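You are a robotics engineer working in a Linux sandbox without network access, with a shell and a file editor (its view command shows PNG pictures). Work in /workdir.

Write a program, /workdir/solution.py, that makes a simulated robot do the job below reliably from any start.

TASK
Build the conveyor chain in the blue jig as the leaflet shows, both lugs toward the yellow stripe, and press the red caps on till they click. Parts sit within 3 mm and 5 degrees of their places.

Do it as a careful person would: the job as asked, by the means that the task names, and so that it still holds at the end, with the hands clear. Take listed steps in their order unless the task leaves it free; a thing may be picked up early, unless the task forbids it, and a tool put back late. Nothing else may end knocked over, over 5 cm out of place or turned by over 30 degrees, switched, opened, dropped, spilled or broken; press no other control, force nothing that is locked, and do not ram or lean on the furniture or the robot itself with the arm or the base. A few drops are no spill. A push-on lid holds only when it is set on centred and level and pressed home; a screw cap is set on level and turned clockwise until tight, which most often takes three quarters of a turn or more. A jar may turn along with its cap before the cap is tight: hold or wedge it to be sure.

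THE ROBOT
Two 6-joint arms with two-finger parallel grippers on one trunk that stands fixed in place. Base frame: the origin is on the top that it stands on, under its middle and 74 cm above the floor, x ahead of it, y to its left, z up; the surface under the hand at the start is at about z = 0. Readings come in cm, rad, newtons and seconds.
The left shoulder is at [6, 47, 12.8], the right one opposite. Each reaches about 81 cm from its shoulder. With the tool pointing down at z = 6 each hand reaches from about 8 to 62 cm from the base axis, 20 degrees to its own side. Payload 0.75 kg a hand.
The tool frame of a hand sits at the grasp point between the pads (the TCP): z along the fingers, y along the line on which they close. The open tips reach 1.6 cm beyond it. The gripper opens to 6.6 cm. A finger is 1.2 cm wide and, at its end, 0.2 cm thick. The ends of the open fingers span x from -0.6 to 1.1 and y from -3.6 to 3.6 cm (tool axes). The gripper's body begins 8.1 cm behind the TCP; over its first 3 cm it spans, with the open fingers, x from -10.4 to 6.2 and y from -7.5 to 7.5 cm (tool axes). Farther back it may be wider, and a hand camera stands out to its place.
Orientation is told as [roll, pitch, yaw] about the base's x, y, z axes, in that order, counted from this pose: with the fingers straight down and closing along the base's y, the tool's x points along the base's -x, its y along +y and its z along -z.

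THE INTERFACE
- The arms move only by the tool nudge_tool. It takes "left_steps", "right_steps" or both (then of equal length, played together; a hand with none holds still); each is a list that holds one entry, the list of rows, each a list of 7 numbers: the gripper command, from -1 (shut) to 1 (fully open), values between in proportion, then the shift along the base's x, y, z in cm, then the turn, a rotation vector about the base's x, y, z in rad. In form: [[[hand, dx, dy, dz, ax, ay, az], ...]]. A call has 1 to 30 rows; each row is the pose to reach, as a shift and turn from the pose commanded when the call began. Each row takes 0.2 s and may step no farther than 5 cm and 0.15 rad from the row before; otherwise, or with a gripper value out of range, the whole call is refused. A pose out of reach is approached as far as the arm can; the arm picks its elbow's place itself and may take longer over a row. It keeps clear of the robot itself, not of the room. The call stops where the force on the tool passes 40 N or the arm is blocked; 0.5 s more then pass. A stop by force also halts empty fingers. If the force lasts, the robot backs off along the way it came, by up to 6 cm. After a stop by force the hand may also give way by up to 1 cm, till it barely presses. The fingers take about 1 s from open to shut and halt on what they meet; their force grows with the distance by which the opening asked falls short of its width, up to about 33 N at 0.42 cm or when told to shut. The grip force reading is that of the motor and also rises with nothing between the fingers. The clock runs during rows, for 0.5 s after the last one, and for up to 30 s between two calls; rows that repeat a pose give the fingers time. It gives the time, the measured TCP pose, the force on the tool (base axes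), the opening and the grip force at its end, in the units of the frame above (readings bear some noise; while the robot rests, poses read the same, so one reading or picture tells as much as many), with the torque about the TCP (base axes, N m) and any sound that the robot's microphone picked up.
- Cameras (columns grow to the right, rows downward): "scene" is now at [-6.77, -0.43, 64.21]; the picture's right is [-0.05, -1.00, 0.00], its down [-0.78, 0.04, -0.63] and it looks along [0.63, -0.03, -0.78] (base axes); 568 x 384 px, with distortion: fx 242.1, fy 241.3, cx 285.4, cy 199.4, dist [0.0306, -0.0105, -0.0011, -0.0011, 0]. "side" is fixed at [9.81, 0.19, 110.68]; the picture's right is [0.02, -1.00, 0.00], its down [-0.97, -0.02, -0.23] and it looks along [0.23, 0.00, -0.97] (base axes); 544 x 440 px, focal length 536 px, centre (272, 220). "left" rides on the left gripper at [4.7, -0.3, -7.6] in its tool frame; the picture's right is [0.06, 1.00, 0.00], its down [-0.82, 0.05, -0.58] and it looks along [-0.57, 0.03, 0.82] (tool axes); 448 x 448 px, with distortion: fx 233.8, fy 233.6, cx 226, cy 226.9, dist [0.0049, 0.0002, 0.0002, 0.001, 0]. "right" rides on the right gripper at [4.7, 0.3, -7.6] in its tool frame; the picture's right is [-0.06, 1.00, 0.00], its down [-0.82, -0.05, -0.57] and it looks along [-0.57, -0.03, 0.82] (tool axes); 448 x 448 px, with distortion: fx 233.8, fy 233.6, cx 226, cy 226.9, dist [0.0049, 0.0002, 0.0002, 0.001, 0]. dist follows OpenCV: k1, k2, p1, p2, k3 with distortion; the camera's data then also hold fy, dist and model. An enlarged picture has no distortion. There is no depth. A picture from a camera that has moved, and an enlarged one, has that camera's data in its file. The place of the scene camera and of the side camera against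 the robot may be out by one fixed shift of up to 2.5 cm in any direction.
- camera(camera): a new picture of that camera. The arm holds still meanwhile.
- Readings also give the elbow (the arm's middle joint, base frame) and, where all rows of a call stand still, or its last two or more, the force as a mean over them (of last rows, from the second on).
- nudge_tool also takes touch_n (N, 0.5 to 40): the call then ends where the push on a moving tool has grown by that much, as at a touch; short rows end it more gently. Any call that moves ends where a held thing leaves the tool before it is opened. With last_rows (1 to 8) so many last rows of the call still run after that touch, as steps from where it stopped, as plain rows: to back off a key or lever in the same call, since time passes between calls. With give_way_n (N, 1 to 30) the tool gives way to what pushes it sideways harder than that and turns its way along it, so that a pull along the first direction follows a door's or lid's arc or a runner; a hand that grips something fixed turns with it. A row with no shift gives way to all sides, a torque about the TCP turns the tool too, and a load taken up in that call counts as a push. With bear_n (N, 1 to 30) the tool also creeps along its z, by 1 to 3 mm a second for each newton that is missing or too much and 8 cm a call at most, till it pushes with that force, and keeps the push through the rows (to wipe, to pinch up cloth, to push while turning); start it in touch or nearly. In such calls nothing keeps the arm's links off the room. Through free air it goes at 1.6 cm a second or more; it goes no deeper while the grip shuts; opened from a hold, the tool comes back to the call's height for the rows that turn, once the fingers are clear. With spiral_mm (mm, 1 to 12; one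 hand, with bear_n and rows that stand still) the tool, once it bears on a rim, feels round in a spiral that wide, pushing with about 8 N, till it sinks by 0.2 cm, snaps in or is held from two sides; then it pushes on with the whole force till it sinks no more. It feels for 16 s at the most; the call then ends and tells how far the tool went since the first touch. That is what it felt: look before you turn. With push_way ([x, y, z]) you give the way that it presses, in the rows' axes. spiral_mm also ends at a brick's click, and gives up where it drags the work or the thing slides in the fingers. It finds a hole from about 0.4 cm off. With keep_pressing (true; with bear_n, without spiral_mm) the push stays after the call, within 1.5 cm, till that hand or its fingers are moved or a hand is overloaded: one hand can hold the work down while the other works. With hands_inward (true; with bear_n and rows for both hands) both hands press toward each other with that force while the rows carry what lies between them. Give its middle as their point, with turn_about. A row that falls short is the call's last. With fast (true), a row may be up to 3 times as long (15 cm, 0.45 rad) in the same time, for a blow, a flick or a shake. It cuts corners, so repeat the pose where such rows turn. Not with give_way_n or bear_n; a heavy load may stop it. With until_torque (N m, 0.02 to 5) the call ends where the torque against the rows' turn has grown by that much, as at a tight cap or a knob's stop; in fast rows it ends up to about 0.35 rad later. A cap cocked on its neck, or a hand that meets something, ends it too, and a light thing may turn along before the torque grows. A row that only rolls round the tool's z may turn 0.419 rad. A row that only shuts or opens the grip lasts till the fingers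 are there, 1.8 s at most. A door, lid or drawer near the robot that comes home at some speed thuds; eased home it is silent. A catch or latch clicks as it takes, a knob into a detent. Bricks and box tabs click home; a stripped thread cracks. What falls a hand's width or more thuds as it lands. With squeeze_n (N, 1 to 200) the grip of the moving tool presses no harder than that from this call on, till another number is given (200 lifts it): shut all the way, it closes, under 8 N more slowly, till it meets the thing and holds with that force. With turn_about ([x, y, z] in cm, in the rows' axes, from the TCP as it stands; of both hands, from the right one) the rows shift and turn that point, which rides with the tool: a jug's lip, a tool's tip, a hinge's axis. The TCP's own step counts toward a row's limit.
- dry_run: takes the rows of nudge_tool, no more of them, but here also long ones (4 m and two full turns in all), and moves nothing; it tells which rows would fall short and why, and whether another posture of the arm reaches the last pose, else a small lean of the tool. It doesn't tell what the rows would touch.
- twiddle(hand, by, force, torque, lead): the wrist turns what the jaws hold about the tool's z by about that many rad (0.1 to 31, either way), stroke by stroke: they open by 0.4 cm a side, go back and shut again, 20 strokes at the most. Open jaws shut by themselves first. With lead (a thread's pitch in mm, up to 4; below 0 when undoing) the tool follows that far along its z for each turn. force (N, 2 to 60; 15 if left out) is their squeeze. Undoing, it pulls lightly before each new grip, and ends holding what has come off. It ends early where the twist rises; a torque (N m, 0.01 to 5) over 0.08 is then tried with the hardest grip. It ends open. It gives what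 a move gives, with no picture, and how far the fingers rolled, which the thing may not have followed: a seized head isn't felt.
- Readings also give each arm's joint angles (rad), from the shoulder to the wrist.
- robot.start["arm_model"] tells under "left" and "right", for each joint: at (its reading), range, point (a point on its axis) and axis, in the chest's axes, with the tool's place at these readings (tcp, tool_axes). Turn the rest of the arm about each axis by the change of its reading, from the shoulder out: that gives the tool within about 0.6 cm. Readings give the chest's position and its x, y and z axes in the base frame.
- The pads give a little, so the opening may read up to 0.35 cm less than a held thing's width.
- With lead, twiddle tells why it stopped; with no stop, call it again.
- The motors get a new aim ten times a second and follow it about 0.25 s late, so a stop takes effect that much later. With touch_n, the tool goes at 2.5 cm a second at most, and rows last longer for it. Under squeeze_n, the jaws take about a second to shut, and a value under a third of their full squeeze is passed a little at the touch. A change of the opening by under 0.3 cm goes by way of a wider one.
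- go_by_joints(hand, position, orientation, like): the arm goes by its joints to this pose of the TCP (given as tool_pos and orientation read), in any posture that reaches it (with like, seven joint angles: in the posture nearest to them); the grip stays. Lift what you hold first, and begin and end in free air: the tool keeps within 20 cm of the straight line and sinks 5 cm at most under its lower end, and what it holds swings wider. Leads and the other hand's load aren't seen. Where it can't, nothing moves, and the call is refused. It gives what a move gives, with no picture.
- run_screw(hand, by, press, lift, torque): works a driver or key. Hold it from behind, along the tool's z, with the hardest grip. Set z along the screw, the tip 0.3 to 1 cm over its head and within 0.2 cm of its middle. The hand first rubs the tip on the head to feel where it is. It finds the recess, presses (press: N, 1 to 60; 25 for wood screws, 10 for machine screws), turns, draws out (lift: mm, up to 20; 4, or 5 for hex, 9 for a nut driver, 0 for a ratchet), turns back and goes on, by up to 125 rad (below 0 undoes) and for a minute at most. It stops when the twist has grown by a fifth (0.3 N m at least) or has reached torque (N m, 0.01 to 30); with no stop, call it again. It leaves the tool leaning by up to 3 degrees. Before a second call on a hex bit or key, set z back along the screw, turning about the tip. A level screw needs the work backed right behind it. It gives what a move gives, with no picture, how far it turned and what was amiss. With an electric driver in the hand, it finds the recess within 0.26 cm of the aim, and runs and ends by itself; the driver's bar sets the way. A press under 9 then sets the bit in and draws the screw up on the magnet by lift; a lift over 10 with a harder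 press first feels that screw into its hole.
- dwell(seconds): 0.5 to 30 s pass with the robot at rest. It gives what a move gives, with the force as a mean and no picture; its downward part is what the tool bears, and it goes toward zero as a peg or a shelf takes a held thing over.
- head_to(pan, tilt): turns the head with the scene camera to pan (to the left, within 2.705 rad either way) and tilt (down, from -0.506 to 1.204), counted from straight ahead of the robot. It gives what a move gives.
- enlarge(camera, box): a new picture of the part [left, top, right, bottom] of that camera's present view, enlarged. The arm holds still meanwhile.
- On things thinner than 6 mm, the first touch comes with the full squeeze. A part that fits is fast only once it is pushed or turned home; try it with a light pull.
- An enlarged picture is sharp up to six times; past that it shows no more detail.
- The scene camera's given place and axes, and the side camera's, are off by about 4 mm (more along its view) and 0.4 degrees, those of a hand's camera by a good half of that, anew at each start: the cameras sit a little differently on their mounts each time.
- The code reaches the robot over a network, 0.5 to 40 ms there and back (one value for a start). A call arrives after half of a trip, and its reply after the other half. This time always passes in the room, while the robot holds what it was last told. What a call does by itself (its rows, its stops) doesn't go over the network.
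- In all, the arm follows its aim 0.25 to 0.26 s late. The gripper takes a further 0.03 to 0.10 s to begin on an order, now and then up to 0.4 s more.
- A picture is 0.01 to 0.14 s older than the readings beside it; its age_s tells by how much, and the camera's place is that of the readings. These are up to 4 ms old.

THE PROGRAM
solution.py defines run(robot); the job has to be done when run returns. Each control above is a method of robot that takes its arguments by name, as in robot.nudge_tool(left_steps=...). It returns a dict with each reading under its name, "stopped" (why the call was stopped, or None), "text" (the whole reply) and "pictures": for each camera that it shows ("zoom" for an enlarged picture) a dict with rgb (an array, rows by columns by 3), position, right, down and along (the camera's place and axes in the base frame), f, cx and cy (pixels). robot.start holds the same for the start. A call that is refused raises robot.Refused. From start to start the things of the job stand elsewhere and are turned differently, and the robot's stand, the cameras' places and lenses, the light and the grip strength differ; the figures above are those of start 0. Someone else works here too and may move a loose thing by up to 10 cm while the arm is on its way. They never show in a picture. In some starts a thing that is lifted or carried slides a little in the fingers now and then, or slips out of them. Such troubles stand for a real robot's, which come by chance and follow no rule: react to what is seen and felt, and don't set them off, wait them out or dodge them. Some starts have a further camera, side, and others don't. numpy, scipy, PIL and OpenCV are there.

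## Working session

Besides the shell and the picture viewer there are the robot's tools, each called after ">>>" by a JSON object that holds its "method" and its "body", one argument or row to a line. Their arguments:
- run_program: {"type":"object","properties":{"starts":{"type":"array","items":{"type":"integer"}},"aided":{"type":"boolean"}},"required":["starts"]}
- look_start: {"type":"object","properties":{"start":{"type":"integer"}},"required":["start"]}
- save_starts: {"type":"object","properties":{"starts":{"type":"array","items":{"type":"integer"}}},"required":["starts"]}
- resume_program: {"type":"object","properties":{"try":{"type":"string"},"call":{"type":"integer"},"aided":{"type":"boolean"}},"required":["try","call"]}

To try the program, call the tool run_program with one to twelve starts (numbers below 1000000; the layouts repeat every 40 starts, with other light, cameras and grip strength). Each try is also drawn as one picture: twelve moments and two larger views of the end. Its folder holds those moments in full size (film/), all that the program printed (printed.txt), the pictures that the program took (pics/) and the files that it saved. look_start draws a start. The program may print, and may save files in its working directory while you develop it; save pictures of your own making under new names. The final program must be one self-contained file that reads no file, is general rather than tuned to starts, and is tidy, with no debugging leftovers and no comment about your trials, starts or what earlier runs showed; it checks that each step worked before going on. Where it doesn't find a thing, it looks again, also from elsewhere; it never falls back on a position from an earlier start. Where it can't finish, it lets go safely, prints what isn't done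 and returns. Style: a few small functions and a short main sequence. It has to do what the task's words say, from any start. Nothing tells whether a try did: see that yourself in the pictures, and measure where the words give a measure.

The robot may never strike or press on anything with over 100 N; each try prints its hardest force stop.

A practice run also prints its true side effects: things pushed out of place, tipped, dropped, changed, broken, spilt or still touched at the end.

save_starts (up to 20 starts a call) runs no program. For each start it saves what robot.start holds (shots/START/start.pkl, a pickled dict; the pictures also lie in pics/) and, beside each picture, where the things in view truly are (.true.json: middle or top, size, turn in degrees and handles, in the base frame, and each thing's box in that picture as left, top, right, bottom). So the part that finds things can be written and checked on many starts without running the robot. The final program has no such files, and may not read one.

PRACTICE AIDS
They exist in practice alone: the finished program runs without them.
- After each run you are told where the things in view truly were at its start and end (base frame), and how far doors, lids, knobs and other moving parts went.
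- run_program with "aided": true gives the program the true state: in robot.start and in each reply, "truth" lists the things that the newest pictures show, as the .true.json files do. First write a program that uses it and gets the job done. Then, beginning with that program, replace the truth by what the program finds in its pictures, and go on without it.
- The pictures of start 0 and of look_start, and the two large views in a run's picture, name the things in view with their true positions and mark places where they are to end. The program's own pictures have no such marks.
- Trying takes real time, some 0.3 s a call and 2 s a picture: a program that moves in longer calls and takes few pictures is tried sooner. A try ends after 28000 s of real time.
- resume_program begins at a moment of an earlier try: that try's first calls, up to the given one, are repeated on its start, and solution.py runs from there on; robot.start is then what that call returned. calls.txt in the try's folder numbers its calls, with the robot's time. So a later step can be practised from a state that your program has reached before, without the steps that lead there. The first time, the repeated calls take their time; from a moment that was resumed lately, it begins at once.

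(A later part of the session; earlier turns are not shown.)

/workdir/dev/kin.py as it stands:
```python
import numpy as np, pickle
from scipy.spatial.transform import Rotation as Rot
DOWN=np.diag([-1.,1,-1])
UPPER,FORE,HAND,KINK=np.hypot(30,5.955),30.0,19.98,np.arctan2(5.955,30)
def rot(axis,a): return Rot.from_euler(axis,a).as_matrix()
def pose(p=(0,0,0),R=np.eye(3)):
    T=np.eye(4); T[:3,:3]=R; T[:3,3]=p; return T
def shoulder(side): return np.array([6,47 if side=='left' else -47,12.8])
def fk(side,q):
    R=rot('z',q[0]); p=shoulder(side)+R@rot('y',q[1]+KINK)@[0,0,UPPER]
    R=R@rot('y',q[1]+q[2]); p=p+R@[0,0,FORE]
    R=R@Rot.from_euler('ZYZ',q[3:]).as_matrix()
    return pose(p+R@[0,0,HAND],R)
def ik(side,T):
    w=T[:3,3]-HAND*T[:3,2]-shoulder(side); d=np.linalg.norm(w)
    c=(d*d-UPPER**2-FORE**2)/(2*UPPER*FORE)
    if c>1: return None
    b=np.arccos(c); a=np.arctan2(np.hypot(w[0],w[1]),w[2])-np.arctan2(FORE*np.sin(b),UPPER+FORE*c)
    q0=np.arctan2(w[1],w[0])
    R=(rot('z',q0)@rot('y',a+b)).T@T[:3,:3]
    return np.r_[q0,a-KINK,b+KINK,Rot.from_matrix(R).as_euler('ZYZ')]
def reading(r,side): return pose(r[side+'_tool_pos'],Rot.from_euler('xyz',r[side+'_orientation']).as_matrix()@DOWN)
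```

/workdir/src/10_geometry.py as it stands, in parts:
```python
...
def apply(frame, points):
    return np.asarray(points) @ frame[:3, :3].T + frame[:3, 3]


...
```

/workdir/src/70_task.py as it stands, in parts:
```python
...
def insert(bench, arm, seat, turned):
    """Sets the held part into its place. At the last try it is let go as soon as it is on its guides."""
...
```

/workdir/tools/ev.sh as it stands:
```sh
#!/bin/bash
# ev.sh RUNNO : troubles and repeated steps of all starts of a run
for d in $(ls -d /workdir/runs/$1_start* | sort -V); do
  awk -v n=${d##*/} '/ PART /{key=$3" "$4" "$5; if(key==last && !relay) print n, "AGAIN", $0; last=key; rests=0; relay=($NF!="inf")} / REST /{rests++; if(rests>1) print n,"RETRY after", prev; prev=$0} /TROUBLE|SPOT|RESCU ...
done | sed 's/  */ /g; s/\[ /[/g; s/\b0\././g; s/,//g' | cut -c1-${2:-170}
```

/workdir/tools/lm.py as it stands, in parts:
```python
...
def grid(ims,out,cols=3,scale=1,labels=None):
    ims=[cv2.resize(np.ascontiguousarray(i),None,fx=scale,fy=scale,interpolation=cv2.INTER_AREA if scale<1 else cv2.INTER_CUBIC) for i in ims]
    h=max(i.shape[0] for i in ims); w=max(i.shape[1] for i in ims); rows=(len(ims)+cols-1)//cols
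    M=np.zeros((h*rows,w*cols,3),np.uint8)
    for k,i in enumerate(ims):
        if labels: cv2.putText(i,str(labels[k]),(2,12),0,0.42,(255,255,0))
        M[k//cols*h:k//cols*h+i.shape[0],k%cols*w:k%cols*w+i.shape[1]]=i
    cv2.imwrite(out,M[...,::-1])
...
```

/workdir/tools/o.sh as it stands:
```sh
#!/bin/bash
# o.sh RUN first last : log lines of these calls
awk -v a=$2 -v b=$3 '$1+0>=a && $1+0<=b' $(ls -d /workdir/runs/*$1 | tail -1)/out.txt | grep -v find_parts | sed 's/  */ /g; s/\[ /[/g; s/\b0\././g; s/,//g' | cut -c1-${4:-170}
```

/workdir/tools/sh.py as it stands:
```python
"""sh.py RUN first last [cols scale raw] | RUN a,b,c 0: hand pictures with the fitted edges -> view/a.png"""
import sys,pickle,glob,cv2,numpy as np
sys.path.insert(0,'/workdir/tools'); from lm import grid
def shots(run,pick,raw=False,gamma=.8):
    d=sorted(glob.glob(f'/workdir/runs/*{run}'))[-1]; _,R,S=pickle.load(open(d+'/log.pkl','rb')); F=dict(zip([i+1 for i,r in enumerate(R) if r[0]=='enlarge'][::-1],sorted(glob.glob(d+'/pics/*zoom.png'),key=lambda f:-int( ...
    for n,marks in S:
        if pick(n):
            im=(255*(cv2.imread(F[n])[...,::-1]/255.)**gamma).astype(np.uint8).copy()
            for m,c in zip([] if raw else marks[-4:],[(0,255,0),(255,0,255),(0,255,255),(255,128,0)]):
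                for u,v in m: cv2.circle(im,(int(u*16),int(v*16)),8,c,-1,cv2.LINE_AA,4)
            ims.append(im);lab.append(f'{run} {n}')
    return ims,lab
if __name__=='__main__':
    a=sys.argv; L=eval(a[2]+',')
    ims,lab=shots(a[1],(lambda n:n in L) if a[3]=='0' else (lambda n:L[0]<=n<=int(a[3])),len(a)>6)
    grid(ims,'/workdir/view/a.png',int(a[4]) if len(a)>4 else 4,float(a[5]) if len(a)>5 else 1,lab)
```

```bash
cd /workdir && sed -i 's/TROUBLE|SPOT|RESCUE/TROUBLE|FOUND|RESCUE/' tools/ev.sh && python tools/zs.py '017*' && python tools/zs.py '013*' && bash tools/o.sh 017_start48 94 112 130 | grep -v see_load
```

```text
pin link     n 30 far -0.04+-0.77 near -0.02+-0.75 w 0.70+-0.01 seated [-0.03  0.06  0.02 -0.17 -0.22 -0.03] [0.08 0.05 0.11 0.75 0.46 0.41] restz -0.03
bush link    n 45 far -0.05+-0.59 near -0.01+-0.56 w 1.53+-0.42 seated [ 0.01  0.05 -0.06  0.1   0.06  0.03] [0.08 0.15 0.09 0.61 1.17 0.33] restz -0.01
roller       n 70 far 0.01+-0.08 near -0.02+-0.06 w 3.26+-0.02 seated [-0.01  0.01  0.07 -0.35 -0.01 -0.01] [0.05 0.05 0.04 0.64 0.55 0.58] restz 0.05
inner plate  n 38 far 1.34+-0.61 near 1.37+-0.44 w 2.74+-0.01 seated [ 0.01  0.03 -0.04  0.28 -0.03 -0.01] [0.06 0.05 0.14 0.84 1.31 0.28] restz -0.01
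lug plate    n 27 far -0.05+-0.08 near -0.07+-0.06 w 0.33+-0.01 seated [ 0.   -0.02  0.03 -0.85 -0.15  0.05] [0.02 0.03 0.03 0.83 0.31 0.39] restz -0.03
cap          n 47 far 0.02+-0.36 near -0.01+-0.34 w 1.59+-0.01 seated [-0.03 -0.01 -0.19  0.25  0.42  0.01] [0.05 0.04 0.05 1.13 1.36 0.05] restz -0.13
pin link     n 25 far 0.00+-0.08 near 0.00+-0.05 w 0.69+-0.01 seated [-0.03  0.04  0.04  0.15 -0.28 -0.01] [0.06 0.04 0.08 0.67 0.33 0.21] restz 0.07
bush link    n 42 far 0.01+-0.60 near 0.04+-0.60 w 1.52+-0.01 seated [ 0.01  0.05 -0.01  0.27  0.02 -0.1 ] [0.05 0.05 0.13 1.23 0.47 0.5 ] restz 0.07
roller       n 69 far 0.05+-0.11 near 0.02+-0.09 w 3.27+-0.02 seated [ 0.01  0.02  0.06 -0.08 -0.2   0.  ] [0.04 0.06 0.05 0.65 0.46 0.  ] restz 0.05
inner plate  n 31 far 1.39+-0.21 near 1.38+-0.21 w 2.73+-0.01 seated [-0.01  0.01 -0.02  0.52 -0.05 -0.01] [0.04 0.03 0.05 0.72 0.57 0.17] restz -0.03
lug plate    n 24 far 0.03+-0.10 near -0.01+-0.09 w 0.32+-0.01 seated [-0.01 -0.01  0.06 -0.55 -0.03 -0.03] [0.03 0.02 0.04 0.46 0.19 0.33] restz 0.02
cap          n 41 far 0.04+-0.08 near 0.01+-0.10 w 1.59+-0.01 seated [ 0.01 -0.01 -0.17 -0.12 -0.63  0.  ] [0.05 0.04 0.05 1.39 1.26 0.07] restz -0.14
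 94 r move 143.80 [17.3 -17.68 10.18] [-.06 -.2 .18 .11 -.19 .19] w .70 F [-1.1 -.9 -4.5]
 95 r move 146.90 [36.78 -6.02 9.35] [-. -.29 -.65 -.77 .36 -.2 ] w .70 F [-5.5 -8.5 -2.7]
 96 r settle 148.40 [36.7 -5.75 8.29] [-.08 -.02 -.47 -.38 .06 .13] w .70 F [.5 1.2 .9]
 97 HELD [.06 -3.16 -.74 .07 .08 -89.26]
 97 fit learn 385 .76 [-.09 -.21 .05 .38 -.43 .09] z .11
 97 ALIGN [-.08 -.21 -5.16 .96 -.66 -.25]
 98 r settle 150.10 [36.48 -5.89 3.09] [-.16 .02 .02 -.28 -.11 .29] w .70 F [.1 1.5 1.3]
 99 r settle 151.70 [36.64 -6.05 3.05] [-.01 -.13 -.02 .06 .4 -.38] w .70 F [-.4 -.7 .8]
 100 r settle 153.20 [36.69 -5.86 3.09] [.04 .05 .02 .06 .11 -.09] w .70 F [.4 -.4 1.3]
 101 HELD [.1 -3.13 -.7 .53 .05 -89.78]
 101 fit align 200 .66 [.21 .08 .07 .16 .13 -.06] z .14
 101 ALIGN [-.08 .19 .01 .08 -.26 .55]
 102 r settle 154.90 [36.79 -5.73 2.94] [.16 -.05 -.16 -.06 -.08 .06] w .70 F [.6 -1.0 .9]
 103 r settle 156.40 [36.7 -5.71 3.11] [.07 -.04 .01 .05 .15 -.15] w .70 F [-.4 -.6 1.2]
 104 r settle 157.90 [36.66 -5.69 3.13] [.03 -.01 .03 .05 -.2 .07] w .70 F [-1.8 -1.9 .3]
 105 HELD [.1 -3.13 -.7 .53 .1 -89.79]
 105 fit align 207 .68 [-.03 -. -.02 .17 .27 -.05] z .09
 105 ALIGN [-.02 -.01 -.06 -.28 .4 -.12]
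 106 r move 159.60 [36.64 -5.77 2.44] [. -.07 .19 .04 -.19 -.15] w .70 F [-3.8 -5.7 1.6]
 107 r move 161.00 [36.66 -5.74 2.15] [.03 -.04 .21 -.07 -.07 -.04] w .70 F [-2.7 -4.1 2.2]
 107 REST pin link [.04 .03 -.14 .07 -.07 -.04]
 108 r grip 161.90 [36.65 -5.75 2.16] w .70 F [-.6 -.6 -2.7]
 109 r grip 163.20 [36.62 -5.79 2.18] w 3.00 F [-1.0 -2.1 -1.7]
 110 r move 164.90 [36.63 -5.86 4.75] [. -.07 .06 .02 -.19 .02] w 3.00 F [-.3 .0 -4.3]
 111 fit inspect 272 .71 [-.04 .01 .11 -.09 .01 .03] z .20
 111 fit inspect 242 .83 [.09 .07 -.24 .67 -.24 -.29] z 1.47
 111 fit inspect 243 .83 [.1 .07 -.37 .68 -.26 -.3 ] z 1.48
 111 SEATED pin link 1.00 [.09 .07 -.24 .67 -.24 -.29] .83
 111 PART pin link 1 [36.76 -2.67 1.26] right .91 [-12. -50. .] inf
 112 r move 167.50 [36.6 -5.85 10.03] [-.03 .01 .03 .04 -.11 .16] w 3.00 F [-.2 .2 -3.2]
```

```bash
cd /workdir && grep -h SEATED runs/017_start{46,48,50,59}/out.txt | grep "link" | sed 's/  */ /g; s/\b0\././g' | cut -c1-90; python - <<'E'
import sys; sys.path.insert(0,'/workdir/tools')
from sh import *
I=[];L=[]
for run,ns in (('017_start48',(101,111)),('017_start59',(131,)),('017_start46',(243,)),('017_start50',(78,)),('017_start45',range(100,106))):
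    i,l=shots(run,lambda n:n in ns); I+=i[-2:]; L+=l[-2:]
grid(I[:6],'/workdir/view/a.png',3,1.2,L[:6])
E
```

```text
 75 SEATED pin link -1.00 [-.06 .03 .09 .28 -.01 .08] .78
 107 SEATED pin link 1.00 [-.02 .01 .09 -.02 -.17 -.14] .73
 168 SEATED bush link 2.00 [-.33 -.04 -.17 .56 .85 .16] .20
 204 SEATED bush link 2.00 [ .04 .1 -.1 -.12 -.23 -.37] .78
 243 SEATED bush link -2.00 [ .16 .17 -.27 .55 -.28 -.19] .73
 270 SEATED bush link -2.00 [-.01 -.01 -.03 .12 -.27 -.03] .79
 298 SEATED bush link .00 [ .04 -.03 -. -.17 .02 -.15] .78
 60 SEATED pin link -1.00 [-.03 .01 .09 -.28 -.07 -.11] .74
 111 SEATED pin link 1.00 [ .09 .07 -.24 .67 -.24 -.29] .83
 139 SEATED pin link 1.00 [-.1 .14 -.25 .87 -.31 -.33] .87
 169 SEATED pin link 1.00 [ .01 .08 .07 -.35 -.04 .43] .91
 198 SEATED bush link 2.00 [-.01 .04 .01 .09 .18 .05] .79
 231 SEATED bush link -2.00 [-. .06 -.07 .46 .1 .43] .74
 257 SEATED bush link .00 [-.04 -.01 .03 -.48 .32 .02] .79
 78 SEATED pin link -1.00 [ .09 .2 -.15 .67 -1.91 -.9 ] .72
 112 SEATED pin link -1.00 [ .09 .1 -.13 -.05 -1.16 .31] .77
 147 SEATED pin link 1.00 [-.1 .03 .07 -.72 -.57 .69] .79
 177 SEATED bush link 1.99 [-. .05 .07 .18 1.05 -.37] .79
 205 SEATED bush link -1.99 [ .01 .08 -.06 .13 .29 -.6 ] .73
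 233 SEATED bush link .00 [ .07 .02 -.06 .37 -1.09 -. ] .75
 76 SEATED pin link -1.00 [ .03 .13 -.08 .35 -1.29 .11] .75
 104 SEATED pin link 1.00 [-.03 .01 .1 .22 -.11 -.09] .77
 131 SEATED bush link 2.00 [ .09 .18 -.24 .47 -1.13 .19] .74
 158 SEATED bush link 2.00 [-.01 .03 .06 .23 -.17 -.18] .75
 185 SEATED bush link -2.00 [-.07 .11 -.16 -.13 .98 -.16] .71
 217 SEATED bush link .00 [ .04 -.06 .01 -.66 -.03 .13] .78
```

View /workdir/view/a.png

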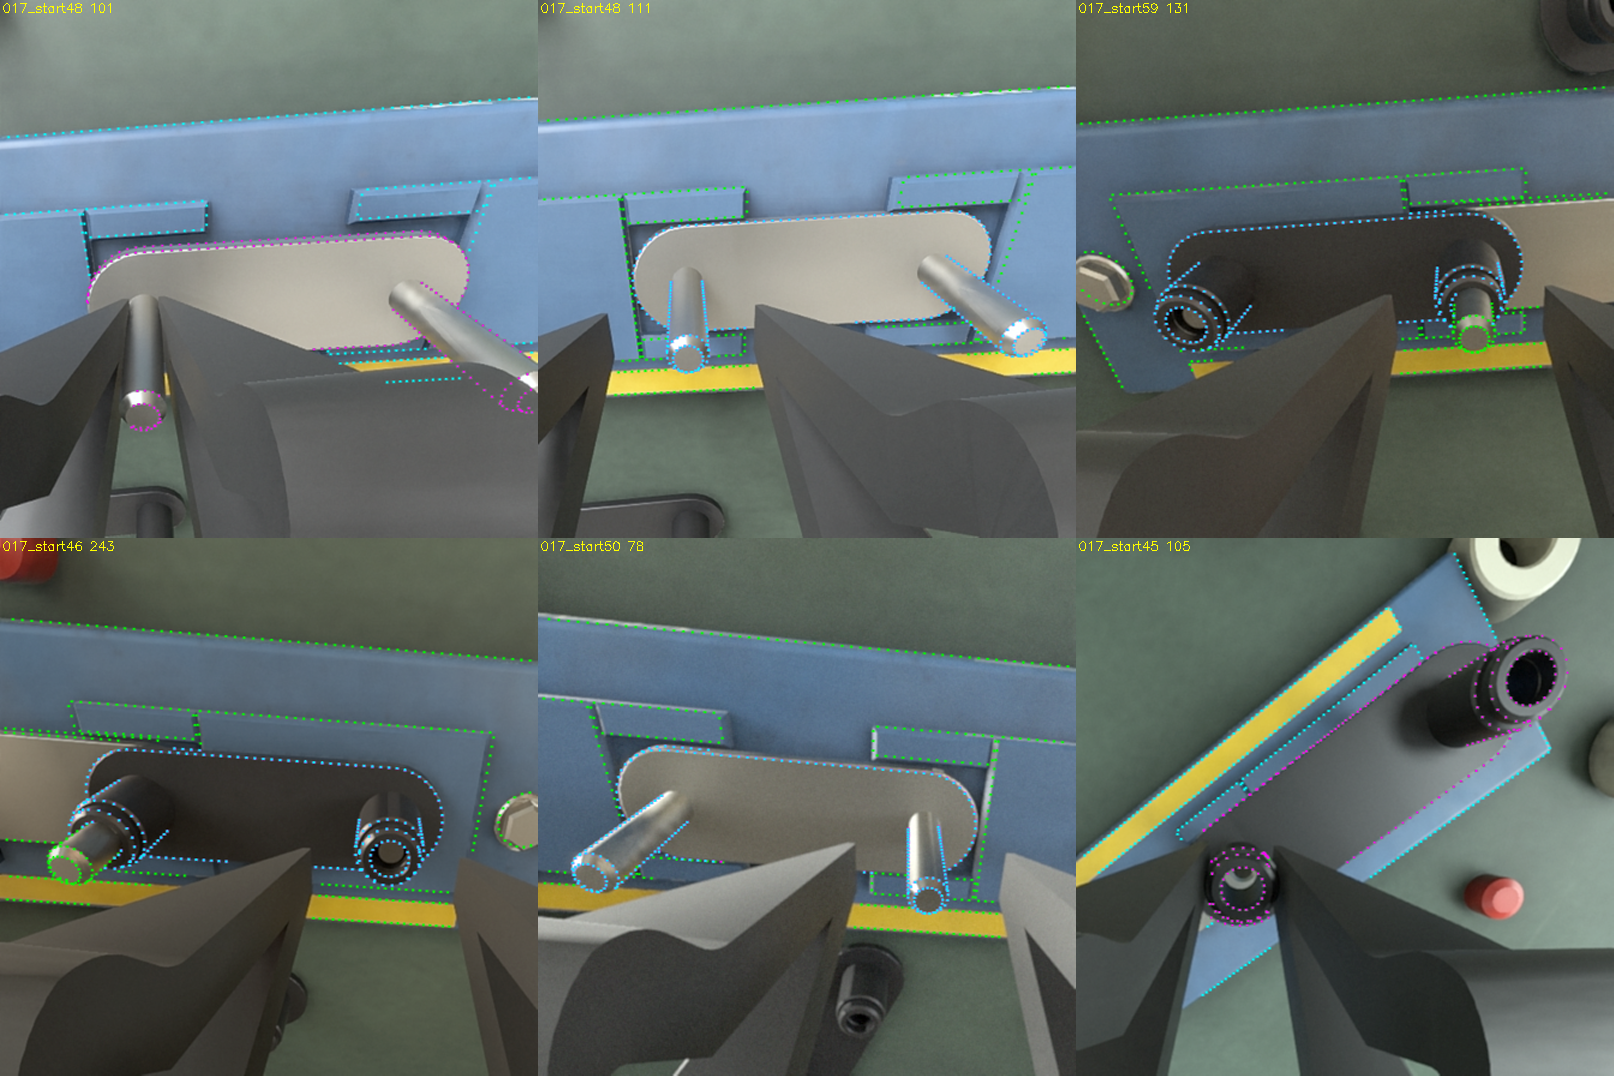

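```bash
cd /workdir && python - <<'E'
import sys; sys.path.insert(0,'/workdir/tools')
from sh import *
I=[];L=[]
for run,ns in (('017_start48',(111,)),('017_start50',(78,)),('017_start48',(97,)),('017_start48',(60,))):
    i,l=shots(run,lambda n:n in ns,raw=True); I+=i[-1:]; L+=l[-1:]
cl=cv2.createCLAHE(4,(4,4))
def enh(im):
    lab=cv2.cvtColor(im,cv2.COLOR_RGB2LAB); lab[...,0]=cl.apply(lab[...,0]); return cv2.cvtColor(lab,cv2.COLOR_LAB2RGB)[30:360]
grid([enh(i) for i in I],'/workdir/view/a.png',2,1.8,L)
E
(OMP_NUM_THREADS=1 OPENBLAS_NUM_THREADS=1 python dev/replay.py keep/src017 017_start{3,11,18,45,48,7} > /tmp/r1.txt 2>&1 &) ; (OMP_NUM_THREADS=1 OPENBLAS_NUM_THREADS=1 python dev/replay.py keep/src017 017_start{50,59,46,41,44,42} > /tmp/r2.txt 2>&1 &) ; cat dev/measure.py
```

```text
exec(open('/workdir/dev/kin.py').read()); exec(open('/workdir/dev/vis.py').read())
import sys; sys.path.insert(0,'/workdir/tools'); from lm import grid
np.set_printoptions(suppress=True,linewidth=200,precision=3)
def visible(v,sh,T):
    eye=inv(T)[:3,3]; E=sh.all(eye); P=apply(T,E[:,:3]); uv=v.project(P); t=v.project(apply(T,E[:,:3]+0.01*E[:,3:]))-uv
    ok=~sh.hides(E[:,:3],eye)&(uv>4).all(1)&(uv<np.array(v.rgb.shape[1::-1])-4).all(1)&(P[:,2]>1)
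    if hasattr(v,'mask'): ok&=v.sample(uv[None],v.mask)[0]==0
    n=t[:,::-1]*[1,-1]/np.linalg.norm(t,axis=1)[:,None]
    return ok,uv,n
def coarse(v,sh,T,span=60,turns=(-6,-3,0,3,6),scales=(0.94,1,1.06)):
    sm=cv2.GaussianBlur(cv2.resize(v.log,None,fx=1/3,fy=1/3,interpolation=cv2.INTER_AREA),(0,0),0.7)
    gx,gy=cv2.Sobel(sm,-1,1,0)/4,cv2.Sobel(sm,-1,0,1)/4
    xx,yy,xy=(gx*gx).sum(2),(gy*gy).sum(2),(gx*gy).sum(2)
    F=np.dstack([xx-yy,2*xy])/(xx+yy+0.06**2)[...,None]; s=span//3; F=np.pad(F,((s+2,s+2),(s+2,s+2),(0,0)))
    best=(-1,)
    for a in turns:
      for k in scales:
        T1=T@pose(R=rot('z',np.radians(a))); T1[:3,3]*=k
        ok,uv,n=visible(v,sh,T1); uv=np.round((uv[ok]-1)/3).astype(int)+2; n=n[ok]
        S=sum(F[y:y+2*s+1,x:x+2*s+1]@[a*a-b*b,2*a*b] for (x,y),(a,b) in zip(uv,n))/len(uv)
        j,i=np.unravel_index(S.argmax(),S.shape)
        if S.max()>best[0]:
            m=(uv.mean(0)-2)*3+1; a0=np.r_[(m-v.c)/v.f,1]; a1=np.r_[(m+3*np.array([i-s,j-s])-v.c)/v.f,1]
            best=(S.max(),pose(R=Rot.align_vectors([a1],[a0])[0].as_matrix())@T1)
    return best
def bundle(views,Ts,make,par,fixed=(),sig=(6,5,4,3,2.5,2,1.5,1.2,1,1),pw=3):
    names=[k for k in par if k not in fixed]; par=dict(par); p0=dict(par); Ts=list(Ts); T0=list(Ts)
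    for sg in sig:
      for it in range(2):
        sh=make(**par); shs=[make(**{**par,k:par[k]+1e-3}) for k in names]
        N=len(names)+6*len(views); H=np.zeros((N,N)); b=np.zeros(N); st=[]
        for i,(v,T) in enumerate(zip(views,Ts)):
            ok,uv,n=visible(v,sh,T); uv,n=uv[ok],n[ok]; eye=inv(T)[:3,3]; P=sh.all(eye)[ok,:3]
            off,e=v.edges(uv,n,int(2.5*sg)+1); w=e*np.exp(-off**2/2/sg**2); W=w.sum(1); r=(w*off).sum(1)/(W+1e-9); W=W/(W+0.2)
            J=[((v.project(apply(T,s.all(eye)[ok,:3]))-uv)*n).sum(1)/1e-3 for s in shs]
            J+=[((v.project(apply(T@twist(d),P))-uv)*n).sum(1)/1e-4 for d in np.eye(6)*1e-4]
            J=np.array(J).T; ix=np.r_[np.arange(len(names)),len(names)+6*i+np.arange(6)].astype(int)
            H[np.ix_(ix,ix)]+=J.T@(J*W[:,None])/sg**2; b[ix]+=J.T@(W*r)/sg**2; st.append((W.mean(),np.sqrt((W*r*r).sum()/W.sum())))
            k=np.array([1,1,1,2000,2000,2000]); H[ix[-6:],ix[-6:]]+=k; b[ix[-6:]]+=k*untwist(inv(T)@T0[i])
        for j,k in enumerate(names): H[j,j]+=pw**2*sg**2; b[j]+=pw**2*sg**2*(p0[k]-par[k])
        x=np.linalg.solve(H,b)*1.3
        for j,k in enumerate(names): par[k]+=x[j]
        Ts=[T@twist(x[len(names)+6*i:][:6]) for i,T in enumerate(Ts)]
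    return par,Ts,np.array(st)
def jig(L=20.75,W=3.6,H=1.5,P=0.4,SL=18.2,S0=2.75,S1=3.55,E0=11,E1=18.1,PW=2.1,C=1.6,R0=4.4,R1=8.2,RW=1.65,RI=1.45,RZ=0.15,px=15.75,pr=0.4,ph=3.9,pt=0.25,pc=0.15,bx=19.6,br=0.8,bh=0.15):
    e=[rect(-L,L,-W,W,H,80,16),rect(-L,L,-W,W,0,80,16),rect(-SL,SL,S0,S1,H,80,3),rect(-C,C,-PW,PW,H+P)]; so=[(0,0,L,W,0,0,H),(0,0,C,PW,0,0,H+P)]; po=[]
    for s in (-1,1):
        e+=[rect(s*E0,s*E1,-PW,PW,H+P),arc(s*px,pt,ph+pc,n=12),arc(s*px,pr,ph,n=12),arc(s*bx,br,H+bh,n=16),line((s*E1,-PW,H),(s*E1,PW,H))]; po.append((s*px,pr,H+P,ph)); so+=[(s*(E0+E1)/2,0,(E1-E0)/2,PW,0,0,H+P),(s*bx,0,0,0,0.65,0,H+0.6)]
        for t in (-1,1):
            for a,b in ((C,R0),(E0,R1)):
                e+=[line((s*a,t*y,z),(s*b,t*y,z),8) for y,z in ((PW,H+P),(RW,H+P),(RI,H+RZ),(PW,H))]+[line((s*b,t*RW,H+P),(s*b,t*PW,H+P),3)]
                so.append((s*(a+b)/2,t*(PW+RW)/2,abs(a-b)/2,(PW-RW)/2,0,0,H+P))
            e.append(line((s*E0,t*PW,H),(s*E1,t*PW,H)))
    return Shape(e,po,so)
def defaults(f): return dict(zip(f.__code__.co_varnames,f.__defaults__))
def pin(h=3.15,r=1.4,t=0.4,pr=0.4,ph=4.35,pt=0.25,H=4.5,hp=3.15):
    return Shape([oval(h,r,t),oval(h,r,0)]+[arc(s*hp,q,z,n=24) for s in (-1,1) for q,z in ((pt,H),(pr,ph))],[(s*hp,pr,t,ph) for s in (-1,1)],[(0,0,h,0,r,0,t)]+[(s*hp,0,0,0,pt,t,H) for s in (-1,1)])
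def bush(h=3.15,r=1.4,t=0.4,br=0.8,bh=2.25,nr=0.7,nh=2.55,ir=0.45,iz=2.6,tr=0.55,H=2.7):
    return Shape([oval(h,r,t),oval(h,r,0)]+[arc(s*h,q,z,n=24) for s in (-1,1) for q,z in ((br,bh),(nr,nh),(ir,iz),(tr,H))],[(s*h,br,t,bh) for s in (-1,1)],[(0,0,h,0,r,0,t)]+[(s*h,0,0,0,nr,t,nh) for s in (-1,1)])
def inner(h=3.15,r=1.4,t=0.4,ir=0.75,iz=0.3,cr=0.82):
    return Shape([oval(h,r,t),oval(h,r,0)]+[arc(s*h,q,z) for s in (-1,1) for q,z in ((cr,t),(ir,iz))],[],[(0,0,h,0,r,0,0.15)])
def lug(h=3.15,r=1.4,t=0.4,cr=0.5,lx=1.5,l0=2.0,l1=2.4,H=2.7):
    o=np.vstack([oval(h,r,t),oval(h,r,0)]); k=np.vstack([oval(3.15,1.4,0)]*2); o=o[~((abs(k[:,0])<1.55)&(k[:,1]>0))]
    return Shape([o,rect(-lx,lx,l0,l1,H,12,3),line((-lx,l1,0),(lx,l1,0))]+[e for s in (-1,1) for e in (arc(s*h,cr,t),line((s*lx,l0,t),(s*lx,l0,H)),line((s*lx,l1,0),(s*lx,l1,H)),line((s*lx,r,t),(s*lx,l0,t),3))],[],[(0,0,h,0,r,0,t),(0,(l0+l1)/2,lx,(l1-l0)/2,0,0,H),(0,l1/2,lx,l1/2,0,0,t)])
def roller(r=1.7,H=1.85,tr=1.6,c=0.1,ir=0.85,ic=0.1,it=0.95,b=0.1):
    return Shape([arc(0,r,b),arc(0,r,H-c),arc(0,tr,H),arc(0,it,H),arc(0,ir,H-ic)],[(0,r,b,H-0.15)],[])
def cap(r=0.8,H=1.4,tr=0.5,c=0.2,b=0.05):
    return Shape([arc(0,r,b),arc(0,r,H-c),arc(0,tr,H)],[(0,r,b,H-c)],[(0,0,0,0,tr,0,H)])
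if __name__=='__main__':
    L=pickle.load(open('runs/005_start0/log.pkl','rb'))[0]; ims=[]
    for make,p,yaw,fixed in ((pin,[18.5,29.2,0],144,['hp']),(bush,[45.9,9.6,0],-53,['h']),(inner,[33.7,38.7,1.4],74,['h']),(lug,[30,-27.1,0],-86,['h']),(roller,[23.8,-30.9,0],0,['r','b']),(cap,[20.3,-9.8,0],0,['r','b'])):
        V=[View(l['pic']) for l in L if l['tag']==make.__name__]; W=pose(p,rot('z',np.radians(yaw)))
        Ts=[coarse(v,make(),inv(v.pose)@W,120)[1] for v in V]
        _,Ts,_=bundle(V,Ts,make,defaults(make),defaults(make),sig=(6,5,4,3))
        par,Ts,st=bundle(V,Ts,make,defaults(make),fixed,sig=(4,3,3,2.5,2,2,1.5,1.5,1.2,1,1))
        print(make.__name__,{k:round(float(x),3) for k,x in par.items()})
        for v,T,s in zip(V,Ts,st):
            X=v.pose@T; print('   ',X[:3,3]-p,np.degrees(untwist(X@inv(W))[3:]),s)
        ims.append(draw(V[2],make(**par),Ts[2]))
    grid(ims,'view/a.png',3,0.65)
```

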